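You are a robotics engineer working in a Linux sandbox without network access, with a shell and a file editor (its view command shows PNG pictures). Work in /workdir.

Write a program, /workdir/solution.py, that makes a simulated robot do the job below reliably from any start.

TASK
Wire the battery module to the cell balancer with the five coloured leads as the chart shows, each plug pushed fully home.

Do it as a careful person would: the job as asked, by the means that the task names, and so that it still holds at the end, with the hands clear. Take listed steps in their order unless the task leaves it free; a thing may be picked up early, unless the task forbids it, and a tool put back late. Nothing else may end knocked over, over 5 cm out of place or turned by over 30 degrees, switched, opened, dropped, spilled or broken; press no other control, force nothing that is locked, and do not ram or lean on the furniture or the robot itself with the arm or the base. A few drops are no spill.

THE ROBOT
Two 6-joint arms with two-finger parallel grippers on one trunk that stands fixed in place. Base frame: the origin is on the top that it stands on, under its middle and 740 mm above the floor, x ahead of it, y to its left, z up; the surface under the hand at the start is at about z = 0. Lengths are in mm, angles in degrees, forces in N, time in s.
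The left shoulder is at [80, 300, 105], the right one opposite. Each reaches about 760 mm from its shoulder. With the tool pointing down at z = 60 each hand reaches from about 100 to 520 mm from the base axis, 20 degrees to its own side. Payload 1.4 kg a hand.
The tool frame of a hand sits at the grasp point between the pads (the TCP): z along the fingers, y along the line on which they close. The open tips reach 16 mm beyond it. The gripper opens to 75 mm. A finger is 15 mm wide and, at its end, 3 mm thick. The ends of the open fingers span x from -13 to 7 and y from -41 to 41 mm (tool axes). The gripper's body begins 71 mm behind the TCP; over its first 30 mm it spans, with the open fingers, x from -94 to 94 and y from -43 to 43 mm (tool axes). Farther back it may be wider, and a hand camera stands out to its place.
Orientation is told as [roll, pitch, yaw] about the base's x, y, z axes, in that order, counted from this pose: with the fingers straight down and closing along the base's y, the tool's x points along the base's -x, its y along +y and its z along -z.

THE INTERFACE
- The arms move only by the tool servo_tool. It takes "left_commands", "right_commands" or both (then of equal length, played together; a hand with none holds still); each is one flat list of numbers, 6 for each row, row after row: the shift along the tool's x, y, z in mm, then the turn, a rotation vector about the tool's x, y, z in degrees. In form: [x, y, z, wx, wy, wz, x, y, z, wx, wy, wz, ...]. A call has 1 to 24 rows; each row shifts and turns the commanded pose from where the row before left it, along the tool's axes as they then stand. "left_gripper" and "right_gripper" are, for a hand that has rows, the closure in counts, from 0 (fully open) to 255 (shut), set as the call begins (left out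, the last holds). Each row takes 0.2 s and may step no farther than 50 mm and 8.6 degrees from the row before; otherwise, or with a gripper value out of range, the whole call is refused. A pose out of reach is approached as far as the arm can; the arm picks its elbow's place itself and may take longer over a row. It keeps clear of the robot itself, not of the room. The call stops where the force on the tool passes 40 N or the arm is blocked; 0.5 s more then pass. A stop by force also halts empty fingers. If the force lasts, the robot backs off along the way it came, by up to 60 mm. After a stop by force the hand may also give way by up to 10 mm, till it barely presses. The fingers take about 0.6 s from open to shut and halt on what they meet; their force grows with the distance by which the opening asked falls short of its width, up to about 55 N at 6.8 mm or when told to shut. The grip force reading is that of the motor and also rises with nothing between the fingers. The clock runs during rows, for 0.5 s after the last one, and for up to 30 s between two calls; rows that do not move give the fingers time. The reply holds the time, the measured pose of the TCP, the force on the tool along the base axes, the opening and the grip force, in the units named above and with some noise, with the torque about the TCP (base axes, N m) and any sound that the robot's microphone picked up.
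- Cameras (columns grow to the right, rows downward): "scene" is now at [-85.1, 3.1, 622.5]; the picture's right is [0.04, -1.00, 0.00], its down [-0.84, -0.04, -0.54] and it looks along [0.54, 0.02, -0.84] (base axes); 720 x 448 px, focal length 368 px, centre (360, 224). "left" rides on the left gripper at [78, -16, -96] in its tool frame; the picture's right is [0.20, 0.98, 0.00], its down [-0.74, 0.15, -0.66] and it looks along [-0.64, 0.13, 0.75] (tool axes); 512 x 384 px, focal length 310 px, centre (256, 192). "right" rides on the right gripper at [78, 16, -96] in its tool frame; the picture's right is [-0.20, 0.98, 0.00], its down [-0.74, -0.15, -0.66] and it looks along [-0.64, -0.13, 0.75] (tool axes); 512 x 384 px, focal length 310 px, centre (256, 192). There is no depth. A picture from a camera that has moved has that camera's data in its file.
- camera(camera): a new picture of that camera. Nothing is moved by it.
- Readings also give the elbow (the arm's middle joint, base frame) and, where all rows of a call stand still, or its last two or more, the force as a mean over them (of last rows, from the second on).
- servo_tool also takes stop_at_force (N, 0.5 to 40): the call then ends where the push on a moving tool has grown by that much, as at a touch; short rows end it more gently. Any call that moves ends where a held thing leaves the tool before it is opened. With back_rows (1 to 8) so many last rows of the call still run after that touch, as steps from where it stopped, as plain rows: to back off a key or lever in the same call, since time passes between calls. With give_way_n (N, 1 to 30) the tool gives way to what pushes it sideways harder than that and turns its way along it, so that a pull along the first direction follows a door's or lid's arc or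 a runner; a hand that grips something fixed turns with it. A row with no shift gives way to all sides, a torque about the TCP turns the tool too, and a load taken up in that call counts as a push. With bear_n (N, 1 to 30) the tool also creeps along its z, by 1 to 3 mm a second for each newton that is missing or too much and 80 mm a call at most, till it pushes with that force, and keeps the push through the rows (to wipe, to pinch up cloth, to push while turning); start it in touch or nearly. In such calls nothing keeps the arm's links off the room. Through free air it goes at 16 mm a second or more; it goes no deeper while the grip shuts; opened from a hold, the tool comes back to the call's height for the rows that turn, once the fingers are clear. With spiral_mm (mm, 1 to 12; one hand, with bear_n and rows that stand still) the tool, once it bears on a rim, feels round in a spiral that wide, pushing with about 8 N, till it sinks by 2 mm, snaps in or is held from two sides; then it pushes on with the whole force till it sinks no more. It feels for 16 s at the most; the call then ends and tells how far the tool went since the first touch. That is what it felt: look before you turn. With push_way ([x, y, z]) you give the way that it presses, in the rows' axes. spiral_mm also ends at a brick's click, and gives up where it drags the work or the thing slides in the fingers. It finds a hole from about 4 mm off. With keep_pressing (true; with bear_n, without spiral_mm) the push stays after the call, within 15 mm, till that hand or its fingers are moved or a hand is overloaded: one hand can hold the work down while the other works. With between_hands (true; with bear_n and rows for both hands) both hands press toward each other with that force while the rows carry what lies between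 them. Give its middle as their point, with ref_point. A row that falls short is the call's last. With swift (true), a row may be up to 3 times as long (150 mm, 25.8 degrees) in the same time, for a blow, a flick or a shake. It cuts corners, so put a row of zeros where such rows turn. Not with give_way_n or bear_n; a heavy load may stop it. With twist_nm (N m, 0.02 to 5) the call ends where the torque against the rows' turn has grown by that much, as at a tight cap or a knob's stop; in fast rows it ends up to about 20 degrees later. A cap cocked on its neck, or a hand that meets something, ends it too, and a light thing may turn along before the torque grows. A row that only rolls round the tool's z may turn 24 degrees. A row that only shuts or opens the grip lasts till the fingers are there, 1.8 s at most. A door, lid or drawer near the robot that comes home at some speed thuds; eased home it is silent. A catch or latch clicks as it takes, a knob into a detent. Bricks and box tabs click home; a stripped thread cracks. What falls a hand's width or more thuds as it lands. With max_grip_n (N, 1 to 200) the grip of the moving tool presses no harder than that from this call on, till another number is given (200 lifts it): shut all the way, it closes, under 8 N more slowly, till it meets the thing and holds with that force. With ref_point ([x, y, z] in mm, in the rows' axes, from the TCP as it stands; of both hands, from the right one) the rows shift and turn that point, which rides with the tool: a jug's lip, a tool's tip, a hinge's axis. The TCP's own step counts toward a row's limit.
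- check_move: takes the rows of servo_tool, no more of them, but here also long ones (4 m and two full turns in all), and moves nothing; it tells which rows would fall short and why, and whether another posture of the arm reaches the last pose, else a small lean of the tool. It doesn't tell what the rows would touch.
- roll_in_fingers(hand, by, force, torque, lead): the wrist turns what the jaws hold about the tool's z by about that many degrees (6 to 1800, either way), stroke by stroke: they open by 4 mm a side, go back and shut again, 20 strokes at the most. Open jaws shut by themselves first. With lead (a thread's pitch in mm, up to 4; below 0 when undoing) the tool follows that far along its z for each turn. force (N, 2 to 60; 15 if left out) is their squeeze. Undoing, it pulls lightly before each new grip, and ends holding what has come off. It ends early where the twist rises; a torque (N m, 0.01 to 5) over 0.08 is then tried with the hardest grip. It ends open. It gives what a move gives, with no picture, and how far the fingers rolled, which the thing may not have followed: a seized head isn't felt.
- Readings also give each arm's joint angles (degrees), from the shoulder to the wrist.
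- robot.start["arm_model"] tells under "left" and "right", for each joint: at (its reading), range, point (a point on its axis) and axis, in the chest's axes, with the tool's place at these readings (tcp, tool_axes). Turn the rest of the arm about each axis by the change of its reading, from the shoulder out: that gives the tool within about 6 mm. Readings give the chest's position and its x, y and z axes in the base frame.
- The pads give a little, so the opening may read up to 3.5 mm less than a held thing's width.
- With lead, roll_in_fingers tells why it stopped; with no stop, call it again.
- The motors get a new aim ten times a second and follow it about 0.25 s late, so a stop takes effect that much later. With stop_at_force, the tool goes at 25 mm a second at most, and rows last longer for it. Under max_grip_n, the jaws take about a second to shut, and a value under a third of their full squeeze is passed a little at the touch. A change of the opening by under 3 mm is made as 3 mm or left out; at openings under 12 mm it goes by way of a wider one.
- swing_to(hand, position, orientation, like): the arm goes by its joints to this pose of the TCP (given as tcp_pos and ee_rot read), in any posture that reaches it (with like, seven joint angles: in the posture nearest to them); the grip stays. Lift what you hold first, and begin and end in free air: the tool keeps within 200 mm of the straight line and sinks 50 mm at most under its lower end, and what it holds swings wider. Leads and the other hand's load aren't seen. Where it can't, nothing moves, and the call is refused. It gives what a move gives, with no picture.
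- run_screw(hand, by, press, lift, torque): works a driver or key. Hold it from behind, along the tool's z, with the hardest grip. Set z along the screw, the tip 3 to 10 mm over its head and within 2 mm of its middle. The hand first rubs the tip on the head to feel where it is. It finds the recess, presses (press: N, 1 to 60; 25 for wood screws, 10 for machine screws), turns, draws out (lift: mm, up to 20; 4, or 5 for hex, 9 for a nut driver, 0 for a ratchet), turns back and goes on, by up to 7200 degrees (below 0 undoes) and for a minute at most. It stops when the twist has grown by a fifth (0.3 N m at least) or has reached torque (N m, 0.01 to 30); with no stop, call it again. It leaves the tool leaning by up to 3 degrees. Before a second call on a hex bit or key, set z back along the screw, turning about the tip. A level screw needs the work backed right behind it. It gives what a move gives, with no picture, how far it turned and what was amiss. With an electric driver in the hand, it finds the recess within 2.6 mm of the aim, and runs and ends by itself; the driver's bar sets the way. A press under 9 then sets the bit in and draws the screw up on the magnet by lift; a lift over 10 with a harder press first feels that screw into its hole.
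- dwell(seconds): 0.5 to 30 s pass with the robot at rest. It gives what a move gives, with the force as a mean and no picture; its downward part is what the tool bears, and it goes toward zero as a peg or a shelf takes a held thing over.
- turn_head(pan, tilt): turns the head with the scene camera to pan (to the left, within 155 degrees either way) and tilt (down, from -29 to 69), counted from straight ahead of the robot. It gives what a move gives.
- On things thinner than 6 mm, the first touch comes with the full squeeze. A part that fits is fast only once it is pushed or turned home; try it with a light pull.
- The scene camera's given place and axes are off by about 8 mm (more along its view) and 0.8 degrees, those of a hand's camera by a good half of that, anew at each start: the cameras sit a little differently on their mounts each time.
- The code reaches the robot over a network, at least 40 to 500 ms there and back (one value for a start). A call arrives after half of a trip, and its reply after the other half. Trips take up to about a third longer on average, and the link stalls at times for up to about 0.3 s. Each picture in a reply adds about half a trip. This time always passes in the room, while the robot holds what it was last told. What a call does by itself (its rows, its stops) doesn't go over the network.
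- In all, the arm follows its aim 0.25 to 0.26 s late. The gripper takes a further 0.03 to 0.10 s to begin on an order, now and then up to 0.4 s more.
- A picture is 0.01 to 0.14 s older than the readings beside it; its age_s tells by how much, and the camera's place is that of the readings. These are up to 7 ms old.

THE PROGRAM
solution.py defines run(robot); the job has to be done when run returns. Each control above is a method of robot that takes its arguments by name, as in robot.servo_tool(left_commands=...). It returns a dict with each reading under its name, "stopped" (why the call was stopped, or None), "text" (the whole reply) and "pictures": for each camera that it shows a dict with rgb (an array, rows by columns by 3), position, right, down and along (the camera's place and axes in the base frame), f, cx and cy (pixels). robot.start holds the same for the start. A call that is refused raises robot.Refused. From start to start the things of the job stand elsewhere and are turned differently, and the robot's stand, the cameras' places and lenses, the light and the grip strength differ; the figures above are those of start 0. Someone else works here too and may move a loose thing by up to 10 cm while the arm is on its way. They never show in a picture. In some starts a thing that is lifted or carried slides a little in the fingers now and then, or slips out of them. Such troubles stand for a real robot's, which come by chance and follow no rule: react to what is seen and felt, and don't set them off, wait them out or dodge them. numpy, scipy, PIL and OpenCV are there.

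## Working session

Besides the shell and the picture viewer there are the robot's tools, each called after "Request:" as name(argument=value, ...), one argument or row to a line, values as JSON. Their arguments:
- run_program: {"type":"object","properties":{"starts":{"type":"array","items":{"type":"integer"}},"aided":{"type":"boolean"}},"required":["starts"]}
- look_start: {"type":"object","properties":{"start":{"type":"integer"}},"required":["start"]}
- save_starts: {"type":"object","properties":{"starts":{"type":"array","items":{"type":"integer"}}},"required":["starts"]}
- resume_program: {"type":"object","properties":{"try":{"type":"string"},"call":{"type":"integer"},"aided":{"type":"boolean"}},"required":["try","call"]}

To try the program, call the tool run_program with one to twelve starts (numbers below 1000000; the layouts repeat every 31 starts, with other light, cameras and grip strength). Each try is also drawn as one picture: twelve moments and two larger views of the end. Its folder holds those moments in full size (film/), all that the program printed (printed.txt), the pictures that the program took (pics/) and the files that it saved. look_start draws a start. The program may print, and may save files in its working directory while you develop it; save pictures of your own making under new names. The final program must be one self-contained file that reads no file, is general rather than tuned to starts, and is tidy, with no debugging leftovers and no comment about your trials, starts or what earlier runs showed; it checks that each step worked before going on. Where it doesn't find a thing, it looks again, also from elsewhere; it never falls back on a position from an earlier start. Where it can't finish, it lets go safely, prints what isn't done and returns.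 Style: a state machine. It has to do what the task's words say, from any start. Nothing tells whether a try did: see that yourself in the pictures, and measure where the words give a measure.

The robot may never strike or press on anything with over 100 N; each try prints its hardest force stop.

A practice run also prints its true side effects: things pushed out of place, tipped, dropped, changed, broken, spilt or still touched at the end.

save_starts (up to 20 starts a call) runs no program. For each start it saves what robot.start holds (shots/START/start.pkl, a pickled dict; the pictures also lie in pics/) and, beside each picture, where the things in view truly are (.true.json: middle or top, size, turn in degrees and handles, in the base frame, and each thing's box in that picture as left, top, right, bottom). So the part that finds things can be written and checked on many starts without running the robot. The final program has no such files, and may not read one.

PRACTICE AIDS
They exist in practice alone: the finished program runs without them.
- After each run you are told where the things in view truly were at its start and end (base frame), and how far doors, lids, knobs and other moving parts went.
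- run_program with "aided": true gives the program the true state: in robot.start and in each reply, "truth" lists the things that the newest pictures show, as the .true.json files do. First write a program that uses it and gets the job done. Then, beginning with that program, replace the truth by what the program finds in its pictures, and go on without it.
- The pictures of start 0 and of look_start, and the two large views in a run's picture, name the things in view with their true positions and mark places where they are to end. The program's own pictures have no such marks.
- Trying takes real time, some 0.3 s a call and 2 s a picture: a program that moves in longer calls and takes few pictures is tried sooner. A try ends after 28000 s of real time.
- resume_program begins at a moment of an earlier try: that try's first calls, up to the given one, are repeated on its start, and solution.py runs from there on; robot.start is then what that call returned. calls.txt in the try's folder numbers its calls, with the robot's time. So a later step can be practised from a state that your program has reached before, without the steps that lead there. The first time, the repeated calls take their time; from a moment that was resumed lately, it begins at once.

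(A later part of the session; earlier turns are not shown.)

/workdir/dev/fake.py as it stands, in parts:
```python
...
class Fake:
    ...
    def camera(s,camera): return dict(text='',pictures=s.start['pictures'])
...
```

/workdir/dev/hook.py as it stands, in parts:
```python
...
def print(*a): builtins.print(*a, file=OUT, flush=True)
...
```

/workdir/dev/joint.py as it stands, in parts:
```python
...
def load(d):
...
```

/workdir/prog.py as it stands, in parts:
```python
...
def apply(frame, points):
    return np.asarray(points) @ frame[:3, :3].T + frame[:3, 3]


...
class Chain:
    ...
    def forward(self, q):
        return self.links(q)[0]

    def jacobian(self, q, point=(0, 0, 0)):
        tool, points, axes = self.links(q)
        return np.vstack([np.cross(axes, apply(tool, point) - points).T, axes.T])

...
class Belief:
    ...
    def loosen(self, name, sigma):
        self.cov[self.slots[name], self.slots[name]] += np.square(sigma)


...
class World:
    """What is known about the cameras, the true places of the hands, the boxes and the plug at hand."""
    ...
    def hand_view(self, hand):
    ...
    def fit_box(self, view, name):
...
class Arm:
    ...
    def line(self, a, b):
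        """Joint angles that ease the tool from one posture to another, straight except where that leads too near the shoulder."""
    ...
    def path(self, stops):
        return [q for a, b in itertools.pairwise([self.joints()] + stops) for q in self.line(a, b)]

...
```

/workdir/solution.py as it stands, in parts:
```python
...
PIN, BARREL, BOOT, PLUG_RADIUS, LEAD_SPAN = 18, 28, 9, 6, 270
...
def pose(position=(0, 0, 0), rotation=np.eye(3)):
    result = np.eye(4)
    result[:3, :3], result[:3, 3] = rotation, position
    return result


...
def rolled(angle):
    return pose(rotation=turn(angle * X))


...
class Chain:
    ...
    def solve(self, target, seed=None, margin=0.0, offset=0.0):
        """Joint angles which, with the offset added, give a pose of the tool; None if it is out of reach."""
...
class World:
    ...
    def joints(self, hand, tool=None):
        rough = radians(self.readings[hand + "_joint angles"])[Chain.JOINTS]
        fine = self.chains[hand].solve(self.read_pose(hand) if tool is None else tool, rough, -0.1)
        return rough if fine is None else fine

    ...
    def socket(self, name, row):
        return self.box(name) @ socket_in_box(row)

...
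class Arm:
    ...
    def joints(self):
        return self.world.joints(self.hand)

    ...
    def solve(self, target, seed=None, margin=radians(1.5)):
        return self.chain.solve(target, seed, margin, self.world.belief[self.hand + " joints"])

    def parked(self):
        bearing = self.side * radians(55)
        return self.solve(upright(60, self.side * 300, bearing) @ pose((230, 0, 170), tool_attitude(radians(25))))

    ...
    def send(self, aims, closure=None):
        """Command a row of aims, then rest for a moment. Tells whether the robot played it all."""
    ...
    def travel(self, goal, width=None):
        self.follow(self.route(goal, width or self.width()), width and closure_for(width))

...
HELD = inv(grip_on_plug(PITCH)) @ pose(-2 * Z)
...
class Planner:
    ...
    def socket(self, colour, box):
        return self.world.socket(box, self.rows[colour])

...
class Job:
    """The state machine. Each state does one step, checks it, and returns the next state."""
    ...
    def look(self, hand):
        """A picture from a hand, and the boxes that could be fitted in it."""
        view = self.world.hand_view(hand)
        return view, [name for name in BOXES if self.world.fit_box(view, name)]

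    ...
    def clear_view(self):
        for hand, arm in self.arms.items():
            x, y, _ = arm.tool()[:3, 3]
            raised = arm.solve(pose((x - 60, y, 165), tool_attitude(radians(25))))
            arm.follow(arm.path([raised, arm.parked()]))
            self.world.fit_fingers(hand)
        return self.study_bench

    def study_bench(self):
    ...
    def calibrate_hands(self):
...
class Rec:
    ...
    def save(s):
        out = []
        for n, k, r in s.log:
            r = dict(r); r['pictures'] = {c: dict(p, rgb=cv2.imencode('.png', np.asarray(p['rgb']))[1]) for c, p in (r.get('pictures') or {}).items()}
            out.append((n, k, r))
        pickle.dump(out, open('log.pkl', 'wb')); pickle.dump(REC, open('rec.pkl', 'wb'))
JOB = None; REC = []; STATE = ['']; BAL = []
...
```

```bash
cd /workdir && cat dev/joint.py dev/stats.py dev/seg.sh dev/sum.sh dev/build.sh dev/probe.py; ls runs; python3 - <<'E'
import pickle
L=pickle.load(open('runs/013_start0/log.pkl','rb'))
n,k,r=L[40]
print(n,r['text']); print([t for t in r['truth'] if 'plug' in t['name']][:2])
E
```

```text
# rebuild the robot-side command for every call; save (q_cmd path, q_meas) for free-air analysis
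import sys,pickle,glob; sys.path.insert(0,'.')
from prog import *
class R: pass
def load(d):
    L=pickle.load(open(d+'/log.pkl','rb')); r=R(); r.start=L[0][2]; w=World(r); out={h:[] for h in HANDS}
    T={h:w.read_pose(h) for h in HANDS}; Q={h:w.joints(h) for h in HANDS}; epoch={h:0 for h in HANDS}
    for i,(n,k,rep) in enumerate(L):
        if n!='servo_tool': continue
        before={h:w.joints(h) for h in HANDS}; w.readings=rep
        for h in HANDS:
            if h+'_commands' not in k: continue
            path=[Q[h]]
            for row in np.reshape(k[h+'_commands'],(-1,6)):
                T[h]=T[h]@nudge(np.r_[row[:3],radians(row[3:])]); q=w.chains[h].solve(T[h],path[-1],-.3); path.append(path[-1] if q is None else q)
            Q[h]=path[-1]; bad=bool(rep['stopped']) or 'out of reach' in rep['text']
            if not bad: out[h].append(dict(call=i,path=np.array(path),q0=before[h],q=w.joints(h),epoch=epoch[h],F=np.array(rep[h+'_contact_force']),z=rep[h+'_tcp_pos'][2]))
            else: T[h]=w.read_pose(h); Q[h]=w.joints(h); epoch[h]+=1
    return out
if __name__=='__main__':
    import matplotlib; matplotlib.use('Agg'); import matplotlib.pyplot as plt
    D={d:load(d) for a in sys.argv[1:] for d in sorted(glob.glob(f'runs/{a}*'))}; pickle.dump(D,open('tmp/joint.pkl','wb'))
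    fig,ax=plt.subplots(len(D),6,figsize=(19,2.6*len(D)))
    for row,(d,o) in zip(ax,D.items()):
        rec=pickle.load(open(d+'/rec.pkl','rb')); free={r['call'] for r in rec if r['kind']=='move' and r['free'] and r['tru'] is not None and apply(r['tru'],PIN*X)[0]<-2}
        for h,c in zip(HANDS,'br'):
            S=[s for s in o[h] if s['call'] in free and s['epoch']==0]
            if not S: continue
            e=np.degrees([s['path'][-1]-s['q'] for s in S]); m=np.degrees([s['q']-s['q0'] for s in S])
            for j in range(6): row[j].plot(np.clip(m[:,j],-3,3),e[:,j],c+'.',ms=4); row[j].set_ylim(-1.3,1.3); row[j].grid(True)
    plt.tight_layout(); plt.savefig('tmp/a.png',dpi=90)
# stats.py RUN... : believed minus true, per attempt
import sys,pickle,glob; sys.path.insert(0,'.')
from prog import *
np.set_printoptions(suppress=True,precision=1,linewidth=220,formatter={'float':'{:5.1f}'.format})
def tip(F): return apply(F,PIN*X)
for d in sorted(sum([glob.glob(f'runs/{a}*') for a in sys.argv[1:]],[])):
    R=pickle.load(open(d+'/rec.pkl','rb')); print(d); line=''
    for i,r in enumerate(R):
        if r['tru'] is None: continue
        if r['kind']=='lying':
            if i==0 or R[i-1]['kind']!='approach': print(line) if line else None; line=f"{r['call']:3d} {r['colour'][:3]} {r['hand'][0]}{r['box'][0]}{np.degrees(r['lean']):3.0f}"; looks=0
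            else: line+=f" lying{(inv(r['tru'])@r['bel'])[:3,3]}"
        if r['kind']=='look' and r['state']=='enter':
            looks+=1
            if looks==2: line+=f" look{tip(r['bel'])-tip(r['tru'])} z{r['plug'][:3,3][2]:.1f}"
        if r['kind']=='push' and r['force'][0]==4 and looks<=2: line+=f" 4N true{tip(r['tru'])} bel {tip(r['bel'])[0]:.1f}"
        if r['kind']=='push' and r['force'][0]==10 and looks<=2: line+=f" 10N {tip(r['tru'])[0]:.1f} bel {tip(r['bel'])[0]:.1f}"
        if r['kind']=='push_home': line+=f" tries {looks//2} F{max(x['force'][0] for x in R[max(i-11,0):i] if x['kind']=='push')}"
    print(line)
#!/bin/sh
# seg.sh RUN FROM TO : log between two call numbers, shortened
awk -v a=$2 -v b=$3 '/^\[/{n=substr($1,2)+0} n>=a&&n<b' runs/$1/out.txt | sed -E 's/ +/ /g; s/\[ /[/g'
#!/bin/sh
# short account of runs: tasks, setbacks, stops
for d in runs/$1*; do echo "##### $d"; grep -E "== TASK|^[a-z_]+: |!!|Not done|All ten|END|Traceback|Error" $d/out.txt | cut -c1-${2:-150}; done
#!/bin/sh
cd /workdir; cat src/*.py > prog.py
if [ "$1" = final ]; then cp prog.py solution.py; else cat prog.py dev/hook.py > solution.py; echo "def LIMIT(j): j.MOST_SETBACKS = ${1:-8}" >> solution.py; fi

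def run(robot):
    import pickle
    w=World(robot); arm=Arm(w,'right'); here=w.read_pose('right'); res=[]
    def row(a,b):
        s=inv(a)@b; return list(s[:3,3])+list(np.degrees(turn_of(s[:3,:3])))
    for pitch in (44,10):
      for h in (-40,0,30,60,90):
        for x in range(130,331,40):
            for y in range(-420,141,56):
                T=upright(x,y,radians(h),6)@grip_on_plug(radians(pitch)); q=arm.solve(T)
                if q is None: continue
                P=apply(T,hand_points('right',23)); g=norm(P[:,None,:2]-POSTS,axis=-1).min()-POST_RADIUS
                if g>90 or g<-15: continue
                mid=shifted(T,np.array([60,0,80.])); 
                try: t=robot.check_move(right_commands=[float(v) for v in row(here,mid)+row(mid,T)])['text']
                except robot.Refused as e: t='REF '+str(e)
                res.append((pitch,h,x,y,q,g,t))
    pickle.dump(res,open('res.pkl','wb')); print(len(res))
003_start0
004_start0
004_start4
005_start0
006_start0
007_start0
008_start0
009_start0
010_start0
011_start0
011_start1
011_start3
011_start5
012_start0
013_start0
013_start3
013_start6
013_start8
servo_tool time: 72.3
left_tcp_pos: [378.6, 185.0, 51.7]
left_ee_rot: [50.4, -38.3, -34.2]
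left_contact_force: [-23.8, 3.3, -3.2]
left_wrist_torque: [-0.31, -0.43, -0.72]
left_width: 10.2
left_finger_force: 55.4
left_joint angles: [42.6, 7.5, 0.0, 130.0, 13.5, 145.1, 11.6]
left_elbow: [100.0, 262.8, 366.9]
right_tcp_pos: [202.6, -485.0, 178.3]
right_ee_rot: [3.4, -27.0, -57.9]
right_contact_force: [0.5, 0.2, -2.2]
right_wrist_torque: [-0.08, 0.01, -0.06]
right_width: 23.8
right_finger_force: 0.0
right_joint angles: [-54.2, -22.6, 0.0, 111.9, 63.5, 88.3, 3.4]
right_elbow: [12.2, -234.1, 349.0]
left joints allow a turn about the tool's z of: [130.0, -110.0]
chest position: [-0.3, -0.0, 105.1]
chest axes: [[1.0, 0.0, 0.0], [0.0, 1.0, 0.0], [0.0, 0.0, 1.0]]
head pan, tilt: [0.1, 57.0]
heard: snap
[{'name': 'black banana plug', 'centre': [389.0, 194.0, 40.0], 'size': [12.0, 12.0, 55.0], 'yaw': -93.0, 'tilt': 90, 'foot_top_z': [32.0, 49.0]}, {'name': 'black banana plug', 'centre': [278.0, 84.0, 6.0], 'size': [12.0, 12.0, 55.0], 'yaw': -131.0, 'tilt': 90, 'foot_top_z': [-1.0, 13.0]}]
```

```bash
cd /workdir && cat > dev/e8.py <<'E'

def run(robot):
    global JOB
    rec = Rec(robot); j = JOB = Job(rec); w = j.world
    j.clear_view(); j.study_bench(); j.calibrate_hands()
    rng = np.random.default_rng(1); data = []
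    for hand, name, row, lean in (('left', 'module', 2, 0), ('right', 'balancer', 2, 0)):
        arm = j.arms[hand]
        T = w.socket(name, row) @ pose((-25 - PIN, 0, 8)) @ rolled(radians(lean)) @ inv(HELD)
        q0 = arm.solve(T); arm.travel(q0, 12); j.look(hand)
        d = np.zeros(6)
        for i in range(70):
            d = 0.75 * d + rng.normal(size=6) * radians([.3, .4, .45, .6, .5, .5]) * (rng.random(6) < .7)
            arm.send([q0 + d])
            first = dict(w.readings)
            if i % 5 == 0: w.readings = rec.dwell(seconds=1.0)
            pic = rec.camera(camera=hand)
            data.append(dict(hand=hand, name=name, aim=q0 + d, q=arm.joints(), call=len(rec.log) - 1))
        arm.travel(arm.parked())
    REC[:] = [data, w.belief.slots, w.belief.mean, w.belief.cov]
    rec.save()
E
sh dev/build.sh; cat dev/e8.py >> solution.py; cat dev/replay.py
```

```text
# replay.py RUN [call:what ...] : run the present program against a recorded run, draw the chosen fits
import sys,pickle,os; sys.path.insert(0,'.'); os.environ['OUTF']='tmp/replay.txt'; os.environ['FITS']='1'
import importlib.util, glob
d=glob.glob(f'runs/{sys.argv[1]}*')[0]
own=os.environ.get('OWN')
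spec=importlib.util.spec_from_file_location('S', d+'/solution.py' if own else 'solution.py'); S=importlib.util.module_from_spec(spec); spec.loader.exec_module(S)
import numpy as np, cv2; from tools_m import montage
L=pickle.load(open(d+'/log.pkl','rb'))
def dec(r):
    r=dict(r); r['pictures']={c:dict(p,rgb=cv2.imdecode(p['rgb'],1)) for c,p in r['pictures'].items()}; return r
want=[a.split(':') for a in sys.argv[2:]]; last=max([int(w[0]) for w in want]+[0]) or int(os.environ.get('LAST',len(L)))
class End(BaseException): pass
class Play:
    class Refused(Exception): pass
    def __init__(s): s.start=dec(L[0][2]); s.i=0
    def __getattr__(s,name):
        def f(**k):
            s.i+=1
            if s.i>=len(L) or s.i>last: raise End
            if L[s.i][0]!=name or L[s.i][1].get('camera')!=k.get('camera'): print('diverged at',s.i,name,L[s.i][0]); raise End
            return dec(L[s.i][2])
        return f
try: S.run(Play())
except End: pass
ims=[];lab=[]
for w in want:
    i=int(w[0]); pics=dec(L[i][2])['pictures']; c=list(pics)[0]; im=pics[c]['rgb'][...,::-1].copy()
    F=[f for f in S.FITS if f[0]==i and (len(w)<2 or f[1].startswith(w[1]))]
    im=(255*(im/255.)**.75).astype(np.uint8)
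    if len(w)>1 and F:
        P=np.vstack([f[2] for f in F]); P=P[(P>0).all(1)]; lo=np.maximum(P.min(0)-25,0).astype(int); hi=(P.max(0)+25).astype(int)
    else: lo,hi=np.zeros(2,int),np.array(im.shape[1::-1])
    im=im[lo[1]:hi[1],lo[0]:hi[0]]; k=min(640/im.shape[1],480/im.shape[0]); im=cv2.resize(im,None,fx=k,fy=k,interpolation=cv2.INTER_CUBIC)
    for f in F:
        for p in f[2]: cv2.circle(im,tuple(np.round(((p-lo+.5)*k-.5)*8).astype(int).tolist()),10,(255,0,255) if f[3] else (0,140,255),-1,cv2.LINE_AA,3)
    ims.append(im if c=='scene' else im[::-1,::-1]); lab.append(':'.join(w))
if ims: montage(ims,3 if len(ims)>4 else 2,'tmp/a.png',1 if len(ims)<7 else .85,lab)
```

Request:
run_program(
  starts=[0,3,6],
)

```text
start 0: the program ran to its end; ended at 297 s after 330 calls; force stops 0; side effects: none; picture: runs/014_start0/film.png
truly, at the start (base frame, mm): black balance lead middle [173.0, 129.0, 2.0]; black banana plug middle [279.0, 155.0, 6.0], turned -95.0 degrees; black banana plug middle [274.0, 86.0, 6.0], turned -95.0 degrees; white balance lead middle [139.0, -25.0, 4.0]; white banana plug middle [240.0, 18.0, 6.0], turned -85.0 degrees; white banana plug middle [246.0, -51.0, 6.0], turned -85.0 degrees; yellow balance lead middle [299.0, 389.0, 2.0]; yellow banana plug middle [407.0, 372.0, 6.0], turned -117.0 degrees; yellow banana plug middle [375.0, 310.0, 6.0], turned -117.0 degrees; blue balance lead middle [330.0, -330.0, 2.0]; blue banana plug middle [399.0, -245.0, 6.0], turned -57.0 degrees; blue banana plug middle [437.0, -303.0, 6.0], turned -57.0 degrees; red balance lead middle [201.0, 20.0, 2.0]; red banana plug middle [305.0, 55.0, 6.0], turned -90.0 degrees; red banana plug middle [305.0, -15.0, 6.0], turned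 -90.0 degrees; tapped module middle [463.0, 122.0, 57.0], turned -93.0 degrees
truly, at the end (base frame, mm): black balance lead middle [173.0, 129.0, 2.0]; black banana plug middle [279.0, 155.0, 6.0], turned -95.0 degrees; black banana plug middle [274.0, 86.0, 6.0], turned -95.0 degrees; white balance lead middle [139.0, -25.0, 4.0]; white banana plug middle [240.0, 18.0, 6.0], turned -85.0 degrees; white banana plug middle [246.0, -51.0, 6.0], turned -85.0 degrees; yellow balance lead middle [299.0, 389.0, 2.0]; yellow banana plug middle [407.0, 372.0, 6.0], turned -117.0 degrees; yellow banana plug middle [375.0, 310.0, 6.0], turned -117.0 degrees; blue balance lead middle [330.0, -330.0, 2.0]; blue banana plug middle [399.0, -245.0, 6.0], turned -57.0 degrees; blue banana plug middle [437.0, -303.0, 6.0], turned -57.0 degrees; red balance lead middle [201.0, 20.0, 2.0]; red banana plug middle [305.0, 55.0, 6.0], turned -90.0 degrees; red banana plug middle [305.0, -15.0, 6.0], turned -90.0 degrees

start 3: the program ran to its end; ended at 295 s after 329 calls; force stops 0; side effects: none; picture: runs/014_start3/film.png
truly, at the start (base frame, mm): black balance lead middle [210.0, 125.0, 2.0]; black banana plug middle [320.0, 135.0, 6.0], turned -103.0 degrees; black banana plug middle [304.0, 67.0, 6.0], turned -103.0 degrees; white balance lead middle [175.0, -129.0, 3.0]; white banana plug middle [249.0, -48.0, 6.0], turned -60.0 degrees; white banana plug middle [284.0, -108.0, 6.0], turned -61.0 degrees; yellow balance lead middle [356.0, 261.0, 2.0]; yellow banana plug middle [444.0, 326.0, 6.0], turned -72.0 degrees; yellow banana plug middle [465.0, 260.0, 6.0], turned -72.0 degrees; blue balance lead middle [263.0, -337.0, 2.0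]; blue banana plug middle [341.0, -260.0, 6.0], turned -64.0 degrees; blue banana plug middle [372.0, -323.0, 6.0], turned -64.0 degrees; red balance lead middle [257.0, -32.0, 2.0]; red banana plug middle [361.0, 5.0, 6.0], turned -89.0 degrees; red banana plug middle [362.0, -65.0, 6.0], turned -89.0 degrees; tapped module middle [502.0, 70.0, 57.0], turned -90.0 degrees
truly, at the end (base frame, mm): black balance lead middle [210.0, 125.0, 2.0]; black banana plug middle [320.0, 135.0, 6.0], turned -103.0 degrees; black banana plug middle [304.0, 67.0, 6.0], turned -103.0 degrees; white balance lead middle [175.0, -129.0, 3.0]; white banana plug middle [249.0, -48.0, 6.0], turned -60.0 degrees; white banana plug middle [284.0, -108.0, 6.0], turned -61.0 degrees; yellow balance lead middle [356.0, 261.0, 2.0]; yellow banana plug middle [444.0, 326.0, 6.0], turned -72.0 degrees; yellow banana plug middle [465.0, 260.0, 6.0], turned -72.0 degrees; blue balance lead middle [263.0, -337.0, 2.0]; blue banana plug middle [341.0, -260.0, 6.0], turned -64.0 degrees; blue banana plug middle [372.0, -323.0, 6.0], turned -64.0 degrees; red balance lead middle [257.0, -32.0, 2.0]; red banana plug middle [361.0, 5.0, 6.0], turned -89.0 degrees; red banana plug middle [362.0, -65.0, 6.0], turned -89.0 degrees

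start 6: the program ran to its end; ended at 258 s after 327 calls; force stops 0; side effects: none; picture: runs/014_start6/film.png
truly, at the start (base frame, mm): black balance lead middle [207.0, 124.0, 2.0]; black banana plug middle [317.0, 133.0, 6.0], turned -104.0 degrees; black banana plug middle [300.0, 65.0, 6.0], turned -104.0 degrees; white balance lead middle [232.0, -160.0, 2.0]; white banana plug middle [333.0, -116.0, 6.0], turned -86.0 degrees; white banana plug middle [338.0, -186.0, 6.0], turned -86.0 degrees; yellow balance lead middle [340.0, 255.0, 2.0]; yellow banana plug middle [418.0, 333.0, 6.0], turned -64.0 degrees; yellow banana plug middle [449.0, 270.0, 6.0], turned -64.0 degrees; blue balance lead middle [368.0, -277.0, 2.0]; blue banana plug middle [477.0, -287.0, 6.0], turned -114.0 degrees; blue banana plug middle [449.0, -351.0, 6.0], turned -114.0 degrees; red balance lead middle [201.0, -24.0, 2.0]; red banana plug middle [299.0, 24.0, 6.0], turned -82.0 degrees; red banana plug middle [309.0, -45.0, 6.0], turned -82.0 degrees; tapped module middle [481.0, 81.0, 57.0], turned -92.0 degrees
truly, at the end (base frame, mm): black balance lead middle [207.0, 124.0, 2.0]; black banana plug middle [317.0, 133.0, 6.0], turned -104.0 degrees; black banana plug middle [300.0, 65.0, 6.0], turned -104.0 degrees; white balance lead middle [232.0, -160.0, 2.0]; white banana plug middle [333.0, -116.0, 6.0], turned -86.0 degrees; white banana plug middle [338.0, -186.0, 6.0], turned -86.0 degrees; yellow balance lead middle [340.0, 255.0, 2.0]; yellow banana plug middle [418.0, 333.0, 6.0], turned -64.0 degrees; yellow banana plug middle [449.0, 270.0, 6.0], turned -64.0 degrees; blue balance lead middle [368.0, -277.0, 2.0]; blue banana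 plug middle [477.0, -287.0, 6.0], turned -114.0 degrees; blue banana plug middle [449.0, -351.0, 6.0], turned -114.0 degrees; red balance lead middle [201.0, -24.0, 2.0]; red banana plug middle [299.0, 24.0, 6.0], turned -82.0 degrees; red banana plug middle [309.0, -45.0, 6.0], turned -82.0 degrees
```

```bash
cd /workdir && cat > dev/back.py <<'E'
import sys,pickle,glob; sys.path.insert(0,'.')
from prog import *
np.set_printoptions(suppress=True,precision=2,linewidth=220)
def dec(r):
    r=dict(r); r['pictures']={c:dict(p,rgb=cv2.imdecode(p['rgb'],1)) for c,p in r['pictures'].items()}; return r
class R: pass
OUT={}
for d in sorted(glob.glob('runs/014*')):
    L=pickle.load(open(d+'/log.pkl','rb')); data,slots,mean,cov=pickle.load(open(d+'/rec.pkl','rb'))
    r=R(); r.start=dec(L[0][2]); w=World(r); w.belief.slots=slots
    for s in data:
        hand=s['hand']; w.belief.mean=mean.copy(); w.belief.cov=cov*0; w.readings=[x[2] for x in L[:s['call']] if x[0]!='camera'][-1]
        r.camera=lambda camera: dec(L[s['call']][2])
        w.belief.loosen(hand+' joints',radians([1.]*6)); v=w.hand_view(hand); ok=w.fit_box(v,s['name'])
        s['off']=w.belief[hand+' joints'].copy(); s['ok']=ok; s['qpic']=w.last_seen_from[hand].copy()
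        s['sig']=np.sqrt(np.diag(w.belief.cov)[slots[hand+' joints']])
        tip=apply(HELD,PIN*X); ch=w.chains[hand]
        s['dtip']=apply(ch.forward(s['qpic']+s['off']),tip)-apply(ch.forward(s['qpic']+mean[slots[hand+' joints']]),tip)
        s['J']=ch.jacobian(s['qpic']+s['off'],tip); s['F']=np.r_[w.readings[hand+'_contact_force'],w.readings[hand+'_wrist_torque']]
        s['Jt']=ch.jacobian(s['qpic'])
        prev=L[s['call']-1]; s['dwell']=None
        if prev[0]=='dwell': w.readings=L[s['call']-2][2]; s['dwell']=s['q']-w.joints(hand)
    OUT[d]=data
pickle.dump(OUT,open('tmp/back.pkl','wb'))
E
python3 dev/back.py; cat > dev/plot.py <<'E'
import numpy as np, cv2
def scatter(panels, cols, path='tmp/a.png', size=(260,200)):
    W,H=size; rows=(len(panels)+cols-1)//cols; im=np.full((rows*H,cols*W,3),255,np.uint8)
    for i,(title,x,y,xl,yl) in enumerate(panels):
        ox,oy=(i%cols)*W,(i//cols)*H
        P=lambda a,b:(int(ox+5+(W-10)*np.clip((a-xl[0])/(xl[1]-xl[0]),0,1)),int(oy+H-5-(H-10)*np.clip((b-yl[0])/(yl[1]-yl[0]),0,1)))
        cv2.rectangle(im,(ox+5,oy+5),(ox+W-5,oy+H-5),(150,150,150)); cv2.line(im,P(xl[0],0),P(xl[1],0),(200,200,200)); cv2.line(im,P(0,yl[0]),P(0,yl[1]),(200,200,200))
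        for a,b in zip(x,y): cv2.circle(im,P(a,b),2,(180,60,0),-1)
        cv2.putText(im,title,(ox+8,oy+18),0,.42,(0,0,0),1,cv2.LINE_AA)
    cv2.imwrite(path,im)
E
python3 - <<'E'
import sys,pickle; sys.path.insert(0,'dev'); import numpy as np; from plot import scatter
np.set_printoptions(suppress=True,precision=2,linewidth=220)
D=pickle.load(open('tmp/back.pkl','rb')); P=[]
for d,data in D.items():
  for h in ('left','right'):
    S=[s for s in data if s['hand']==h]
    e=np.degrees([s['aim']-s['q'] for s in S]); m=np.degrees(np.diff([s['q'] for s in S],axis=0))
    print(d,h,sum(s['ok'] for s in S),'sig',np.degrees(S[5]['sig']),'dtip sd',np.std([s['dtip'] for s in S],0),'creep',np.degrees(np.abs([s['dwell'] for s in S if s['dwell'] is not None]).mean(0)), 'pic',np.degrees(np.abs([s['q']-s['qpic'] for s in S]).mean(0)))
    for j in range(6): P.append((f'{d[-1]}{h} j{j} err vs move',m[:,j],e[1:,j],(-1,1),(-1.3,1.3)))
scatter(P,6)
E
```

```text
runs/014_start0 left 70 sig [0.25 0.21 0.42 0.54 0.42 0.33] dtip sd [0.35 0.62 0.17] creep [0.03 0.02 0.03 0.03 0.04 0.03] pic [0.04 0.04 0.1  0.24 0.07 0.05]
runs/014_start0 right 70 sig [0.23 0.24 0.41 0.54 0.43 0.37] dtip sd [0.45 0.59 0.24] creep [0.01 0.02 0.03 0.04 0.02 0.03] pic [0.19 0.18 0.22 0.06 0.06 0.18]
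runs/014_start3 left 70 sig [0.21 0.19 0.44 0.59 0.43 0.34] dtip sd [0.55 0.79 0.24] creep [0.02 0.02 0.04 0.04 0.02 0.03] pic [0.05 0.07 0.1  0.09 0.1  0.04]
runs/014_start3 right 70 sig [0.21 0.18 0.38 0.55 0.37 0.32] dtip sd [0.34 0.62 0.15] creep [0.01 0.02 0.02 0.03 0.01 0.01] pic [0.05 0.05 0.22 0.28 0.08 0.04]
runs/014_start6 left 70 sig [0.23 0.19 0.45 0.62 0.44 0.35] dtip sd [0.45 0.68 0.13] creep [0.02 0.01 0.02 0.03 0.02 0.02] pic [0.04 0.07 0.06 0.04 0.04 0.05]
runs/014_start6 right 70 sig [0.2  0.19 0.41 0.57 0.38 0.32] dtip sd [0.38 0.76 0.22] creep [0.01 0.02 0.03 0.04 0.03 0.03] pic [0.11 0.12 0.06 0.1  0.1  0.05]
```

View /workdir/tmp/a.png

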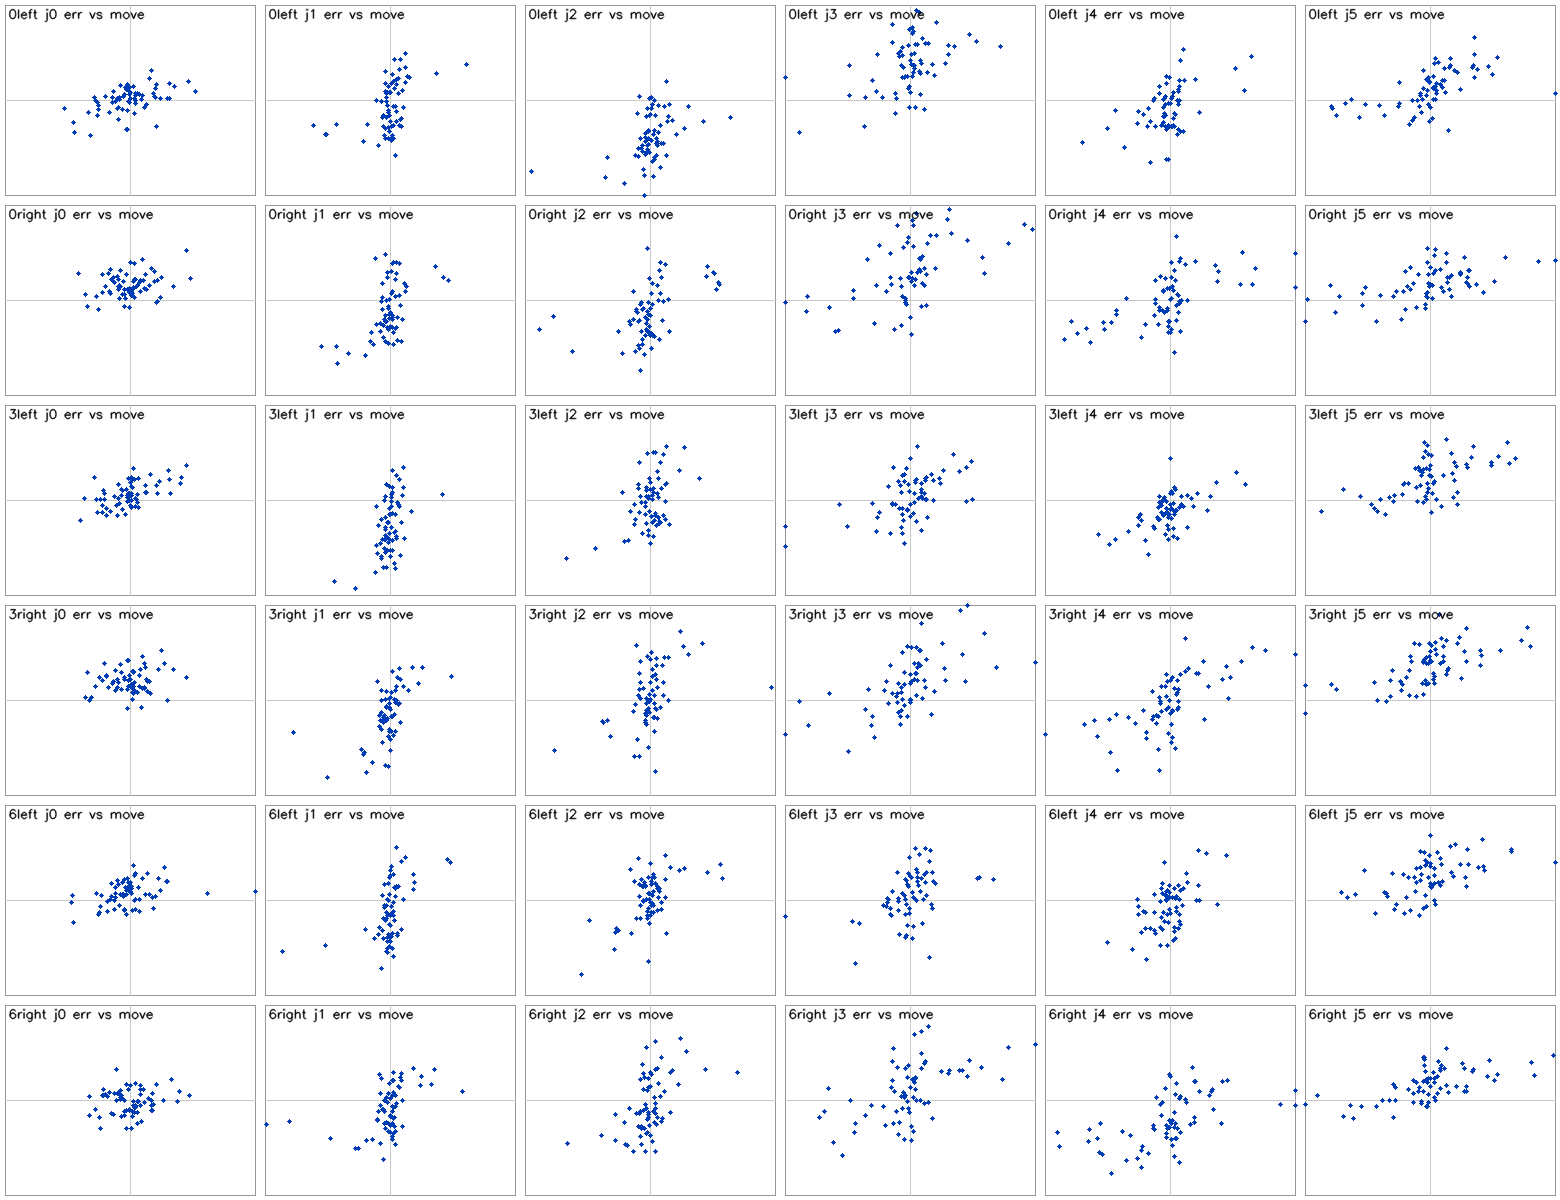

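```bash
cd /workdir && python3 - <<'E'
import sys,pickle; sys.path.insert(0,'dev'); import numpy as np; from plot import scatter
np.set_printoptions(suppress=True,precision=2,linewidth=220)
D=pickle.load(open('tmp/back.pkl','rb')); P=[]
def play(q,b):
    x=q[0]; o=[]
    for m in q: x=np.clip(x,m-b,m+b); o.append(x-m)
    return np.array(o)
for d,data in D.items():
  for h in ('left','right'):
    S=[s for s in data if s['hand']==h]
    q=np.array([s['qpic'] for s in S]); e=np.array([s['aim']-s['qpic'] for s in S]); e-=e.mean(0); y=np.array([s['dtip'] for s in S]); y-=y.mean(0); J=S[5]['J'][:3]
    res=[]
    for b in (.03,.06,.1,.15,.2,.3):
        f=np.c_[[play(q[:,j],np.radians(b)) for j in range(6)]].T; f-=f.mean(0)
        A=np.concatenate([f*J[k] for k in range(3)]); c=np.linalg.lstsq(A,y.T.ravel(),rcond=None)[0]; r=(y.T.ravel()-A@c).reshape(3,-1); res.append((r.std(),b,c,r.std(1)))
    print(d,h,'play',*min(res,key=lambda t:t[0])[1:])
    A=np.concatenate([e*J[k] for k in range(3)]); c=np.linalg.lstsq(A,y.T.ravel(),rcond=None)[0]; r=(y.T.ravel()-A@c).reshape(3,-1); print('    torque',c,r.std(1))
    m=np.degrees(np.diff(q,axis=0))
    P+=[(f'{d[-1]}{h} dy vs move j0',m[:,0],y[1:,1],(-.8,.8),(-2,2)),('dy vs err j0',np.degrees(e[:,0]),y[:,1],(-.5,.5),(-2,2)),('ddy vs move j0',m[:,0],np.diff(y[:,1]),(-.8,.8),(-2,2)),('dy vs err j4',np.degrees(e[:,4]),y[:,1],(-1,1),(-2,2)),('dy vs time',np.arange(70),y[:,1],(0,70),(-2,2)),('dx vs dy',y[:,1],y[:,0],(-2,2),(-2,2))]
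scatter(P,6)
E
```

```text
runs/014_start0 left play 0.15 [0.87 0.1  0.09 0.06 0.13 0.41] [0.17 0.25 0.15]
    torque [-0.48 -0.05 -0.03 -0.03 -0.16  1.27] [0.28 0.43 0.14]
runs/014_start0 right play 0.15 [1.1  0.28 0.08 0.09 0.22 0.24] [0.2  0.18 0.16]
    torque [-0.47 -0.09 -0.01 -0.01 -0.11  1.07] [0.39 0.47 0.16]
runs/014_start3 left play 0.2 [ 0.83  0.18  0.05 -0.02  0.06  1.04] [0.19 0.27 0.19]
    torque [-0.55 -0.07 -0.04 -0.   -0.18  1.71] [0.43 0.48 0.15]
runs/014_start3 right play 0.15 [ 0.97  0.    0.03  0.05  0.3  -0.4 ] [0.15 0.18 0.14]
    torque [-0.29 -0.01 -0.02 -0.02 -0.2   0.03] [0.28 0.54 0.12]
runs/014_start6 left play 0.15 [0.93 0.03 0.04 0.02 0.09 0.59] [0.19 0.27 0.13]
    torque [-0.47 -0.02 -0.03 -0.02 -0.11  1.35] [0.35 0.48 0.12]
runs/014_start6 right play 0.15 [ 1.12  0.21  0.06  0.03  0.22 -0.68] [0.18 0.22 0.17]
    torque [-0.5  -0.06 -0.04 -0.04 -0.32  0.82] [0.29 0.58 0.16]
```

View /workdir/tmp/a.png

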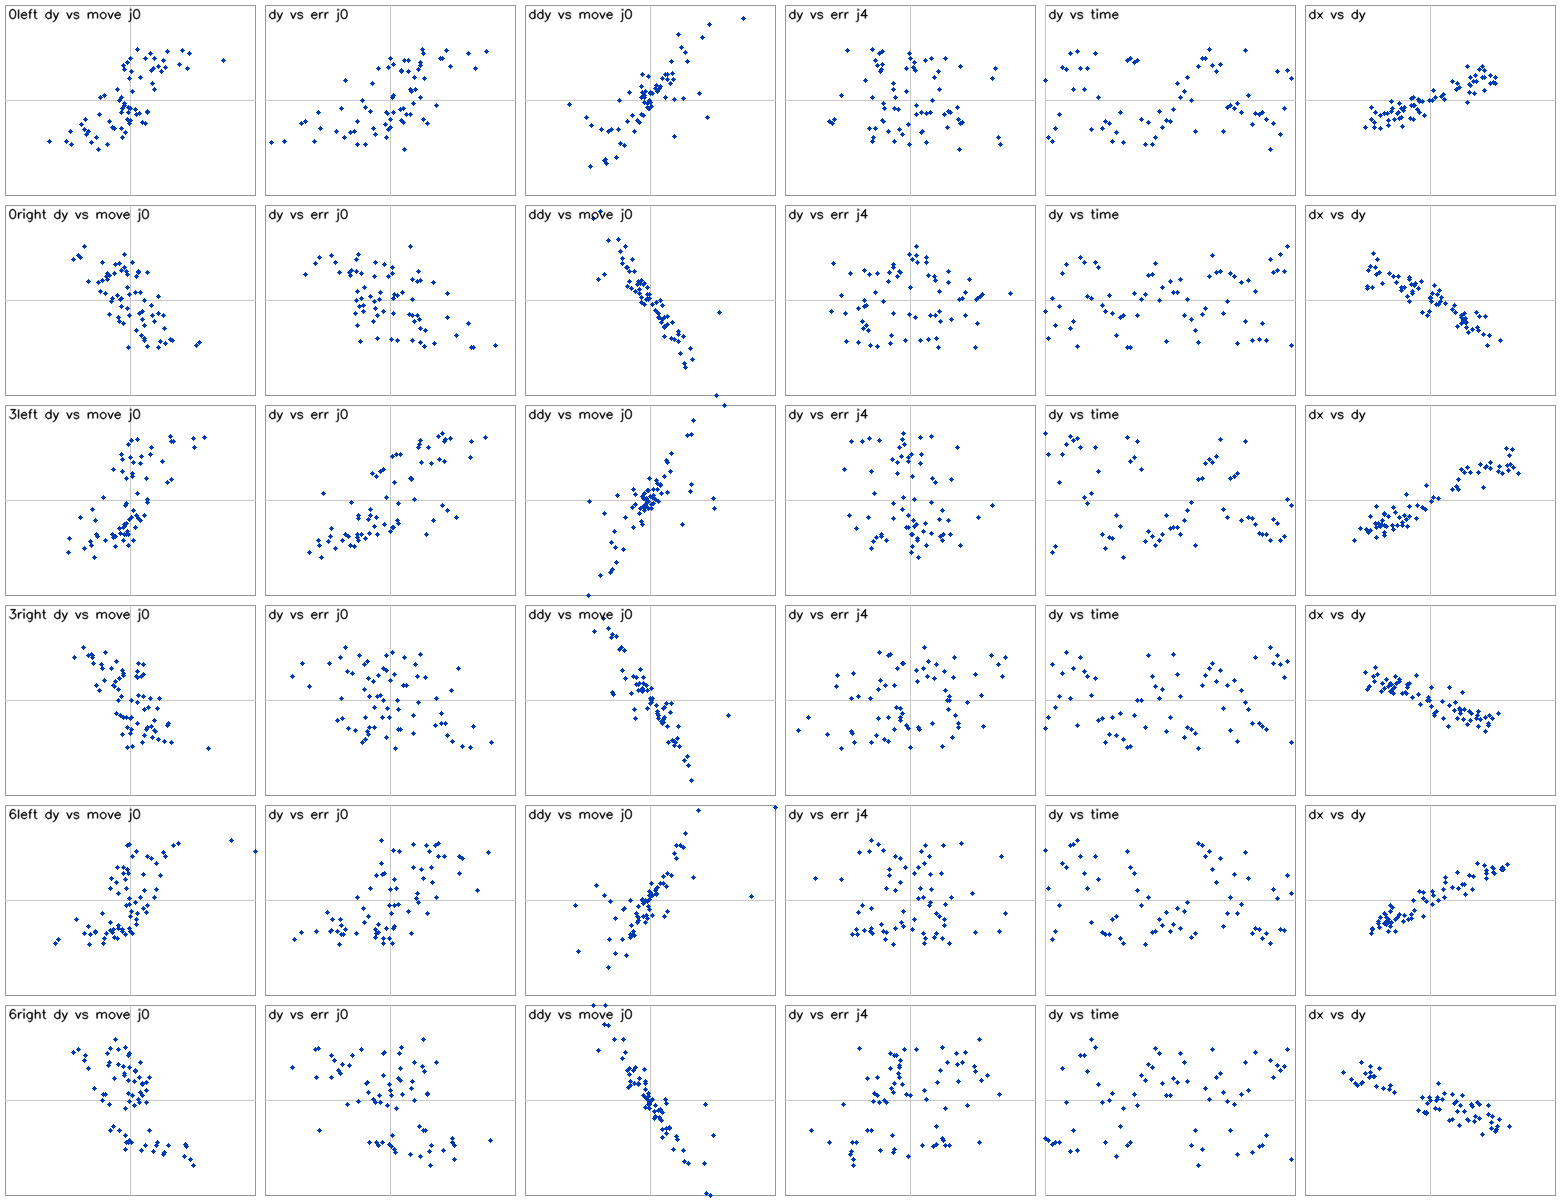

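```bash
cd /workdir && python3 dev/stats.py 013 | sed -E 's/ +/ /g; s/\[ /[/g'
```

```text
runs/013_start0
 16 bla lm 42 lying[3.0 1.2 -2.6] look[7.4 1.5 -1.1] z28.3 4N true[4.3 -1.1 1.1] bel 11.9 10N 8.3 bel 16.8 tries 1 F27
 49 bla lb 0 lying[2.2 -0.1 -1.5] look[4.9 -0.0 -1.4] z25.2 4N true[6.0 -0.5 2.1] bel 12.1 10N 13.0 bel 20.1 tries 1 F15
 78 red lm 15 lying[-0.2 1.0 0.3] look[0.0 0.4 0.9] z25.1 4N true[6.4 0.3 -1.4] bel 7.3 10N 7.4 bel 9.7
180 red lb 0 lying[-2.1 -0.1 1.8]
207 red rm 0 lying[-2.4 1.3 0.4] look[0.9 0.1 -0.5] z28.2 4N true[7.5 -0.2 0.6] bel 9.0 10N 13.5 bel 17.0 tries 1 F15
240 red lb 0
248 red rb-30
256 red lb 0
264 red rb-30
282 red rb-30 lying[0.2 -0.1 -0.6] look[2.2 -0.9 -1.0] z26.3 4N true[6.0 0.0 0.1] bel 9.3 10N 13.0 bel 16.3 tries 1 F20
312 whi rb 0 lying[-2.0 -0.7 1.4] look[-1.6 0.5 0.5] z21.9 4N true[8.0 -0.0 0.6] bel 7.4 10N 13.0 bel 13.8 tries 1 F20
342 whi rm 0 lying[-3.5 0.7 1.1] look[-4.0 0.4 -1.0] z24.3 4N true[-0.1 3.5 3.0] bel -1.6 10N -0.0 bel 0.9 tries 5 F15
429 yel lm 30 lying[-7.9 2.9 0.9]
449 yel lb 0
runs/013_start3
 17 bla rm 0 lying[5.4 -1.8 -2.4] look[4.3 -0.3 0.4] z24.1 4N true[-0.0 0.0 -1.9] bel 5.6 10N -0.0 bel 7.7 tries 2 F20
 64 bla lb 0 lying[3.7 0.6 -2.8] look[9.8 0.9 -1.9] z25.2 4N true[2.0 0.0 2.1] bel 12.8 10N 7.0 bel 19.3 tries 1 F27
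 97 red lm 0 lying[-0.2 -0.4 -0.0] look[1.3 0.2 0.4] z24.6 4N true[6.0 0.0 0.1] bel 8.1 10N 12.0 bel 15.2 tries 1 F20
128 red rb-42 lying[-1.6 0.2 1.1] look[-1.4 0.9 -0.1] z24.3 4N true[0.9 -2.0 -2.0] bel -1.1 10N 0.9 bel -0.5
runs/013_start6
 17 bla rm 0 lying[-0.1 1.2 -2.2] look[4.4 0.5 0.1] z26.1 4N true[-0.4 0.7 -2.4] bel 6.1 10N -0.4 bel 8.4 tries 2 F15
 64 red lm 0 lying[-1.0 1.3 0.1] look[3.3 0.6 0.1] z28.2 4N true[7.3 -0.6 0.1] bel 11.0 10N 13.3 bel 17.8 tries 1 F20
 94 red rb-42 lying[-1.6 -1.5 0.3] look[0.6 -0.4 -0.0] z24.5 4N true[8.0 -0.5 0.1] bel 9.1 10N 13.0 bel 14.7 tries 1 F20
124 whi rb-30 lying[0.2 -0.0 0.3] look[0.2 -0.6 -1.1] z24.3
148 whi rm 0 lying[-5.3 -6.6 -1.6] look[-3.7 1.2 -1.2] z25.2 4N true[-0.3 0.7 -1.0] bel -1.1 10N -0.3 bel 0.8
219 yel lm 0 lying[-1.3 -4.6 0.4] look[-5.8 -0.7 -0.3] z25.6 4N true[11.8 -0.6 -1.4] bel 6.7 10N 13.1 bel 9.2
261 whi lb 0 lying[0.1 -1.3 1.0] look[-2.2 -0.4 -1.0] z21.8 4N true[8.0 0.5 0.6] bel 7.7 10N 14.0 bel 14.7 tries 1 F15
294 yel lb 0 lying[-13.6 -3.5 0.7]
307 yel lm 0 lying[-4.0 -3.5 -2.6] look[-8.4 -5.7 -7.4] z25.2 4N true[-0.7 5.0 6.8] bel -6.4 10N -0.7 bel -4.8
369 yel lm 0 lying[-10.7 -3.2 -1.3] look[3.1 -21.1 -8.1] z25.2 4N true[-9.0 21.0 8.2] bel -4.3 10N -8.7 bel -2.5
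runs/013_start8
 16 bla lm 30 lying[-0.8 -0.1 -1.1] look[6.7 1.1 -1.0] z28.4 4N true[0.5 -1.2 -0.4] bel 8.4 10N 0.5 bel 9.9
116 bla lb 0 lying[2.6 -0.3 -2.0] look[7.9 0.8 -1.8] z27.5 4N true[6.0 0.0 2.1] bel 15.5 10N 13.0 bel 24.3 tries 1 F20
148 bla rm 0 lying[2.3 -1.1 -2.8] look[6.5 -0.7 -3.5] z26.4 4N true[4.7 0.3 0.6] bel 11.9 10N 11.7 bel 20.5 tries 1 F24
183 red lm 0 lying[-1.2 -0.4 0.2] look[3.7 0.7 0.1] z26.2 4N true[0.1 -2.9 0.6] bel 6.1 10N 0.1 bel 8.2 tries 4 F24
```

```bash
cd /workdir && python3 - <<'E'
import pickle,glob
for d in sorted(glob.glob('runs/013*')):
    R=pickle.load(open(d+'/rec.pkl','rb'))
    print(d,[(r['call'],r['colour'][:3],r['kind'][:2]) for i,r in enumerate(R) if r['kind']=='lying' or (r['kind']=='look' and r['state']=='carry')])
E
cp runs/013_start0/solution.py /tmp/s013.py 2>/dev/null; ls runs/013_start0; sh dev/build.sh; python3 dev/replay.py 013_start0 16:plug 19:plug 30:plug 312:plug 315:plug 326:plug
```

```text
runs/013_start0 [(16, 'bla', 'ly'), (18, 'bla', 'ly'), (24, 'bla', 'lo'), (49, 'bla', 'ly'), (51, 'bla', 'ly'), (57, 'bla', 'lo'), (78, 'red', 'ly'), (80, 'red', 'ly'), (86, 'red', 'lo'), (180, 'red', 'ly'), (182, 'red', 'ly'), (188, 'red', 'lo'), (207, 'red', 'ly'), (211, 'red', 'ly'), (218, 'red', 'lo'), (240, 'red', 'ly'), (248, 'red', 'ly'), (256, 'red', 'ly'), (264, 'red', 'ly'), (282, 'red', 'ly'), (284, 'red', 'ly'), (290, 'red', 'lo'), (312, 'whi', 'ly'), (314, 'whi', 'ly'), (320, 'whi', 'lo'), (342, 'whi', 'ly'), (345, 'whi', 'ly'), (351, 'whi', 'lo'), (429, 'yel', 'ly'), (431, 'yel', 'ly'), (437, 'yel', 'lo'), (449, 'yel', 'ly')]
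runs/013_start3 [(17, 'bla', 'ly'), (20, 'bla', 'ly'), (28, 'bla', 'lo'), (64, 'bla', 'ly'), (66, 'bla', 'ly'), (72, 'bla', 'lo'), (97, 'red', 'ly'), (99, 'red', 'ly'), (106, 'red', 'lo'), (128, 'red', 'ly'), (131, 'red', 'ly'), (139, 'red', 'lo')]
runs/013_start6 [(17, 'bla', 'ly'), (21, 'bla', 'ly'), (29, 'bla', 'lo'), (64, 'red', 'ly'), (66, 'red', 'ly'), (72, 'red', 'lo'), (94, 'red', 'ly'), (96, 'red', 'ly'), (102, 'red', 'lo'), (124, 'whi', 'ly'), (127, 'whi', 'ly'), (133, 'whi', 'lo'), (148, 'whi', 'ly'), (150, 'whi', 'ly'), (156, 'whi', 'lo'), (219, 'yel', 'ly'), (221, 'yel', 'ly'), (227, 'yel', 'lo'), (261, 'whi', 'ly'), (265, 'whi', 'ly'), (273, 'whi', 'lo'), (294, 'yel', 'ly'), (297, 'yel', 'ly'), (307, 'yel', 'ly'), (309, 'yel', 'ly'), (315, 'yel', 'lo'), (369, 'yel', 'ly'), (371, 'yel', 'ly'), (378, 'yel', 'lo')]
runs/013_start8 [(16, 'bla', 'ly'), (18, 'bla', 'ly'), (24, 'bla', 'lo'), (116, 'bla', 'ly'), (118, 'bla', 'ly'), (124, 'bla', 'lo'), (148, 'bla', 'ly'), (151, 'bla', 'ly'), (159, 'bla', 'lo'), (183, 'red', 'ly'), (185, 'red', 'ly'), (193, 'red', 'lo')]
calls.txt
film
film.png
log.pkl
out.txt
pics
printed.txt
rec.pkl
solution.py
seated 4 setbacks 6Traceback (most recent call last):
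  File "/workdir/dev/replay.py", line 27, in <module>
    i=int(w[0]); pics=dec(L[i][2])['pictures']; c=list(pics)[0]; im=pics[c]['rgb'][...,::-1].copy()
                                                  ~~~~~~~~~~^^^
IndexError: list index out of range
```

```bash
cd /workdir && python3 dev/replay.py 013_start0 49:plug 51:plug 57:plug 86:plug 312:plug 314:plug 320:plug 431:plug 437:plug
```

```text
seated 6 setbacks 6
```

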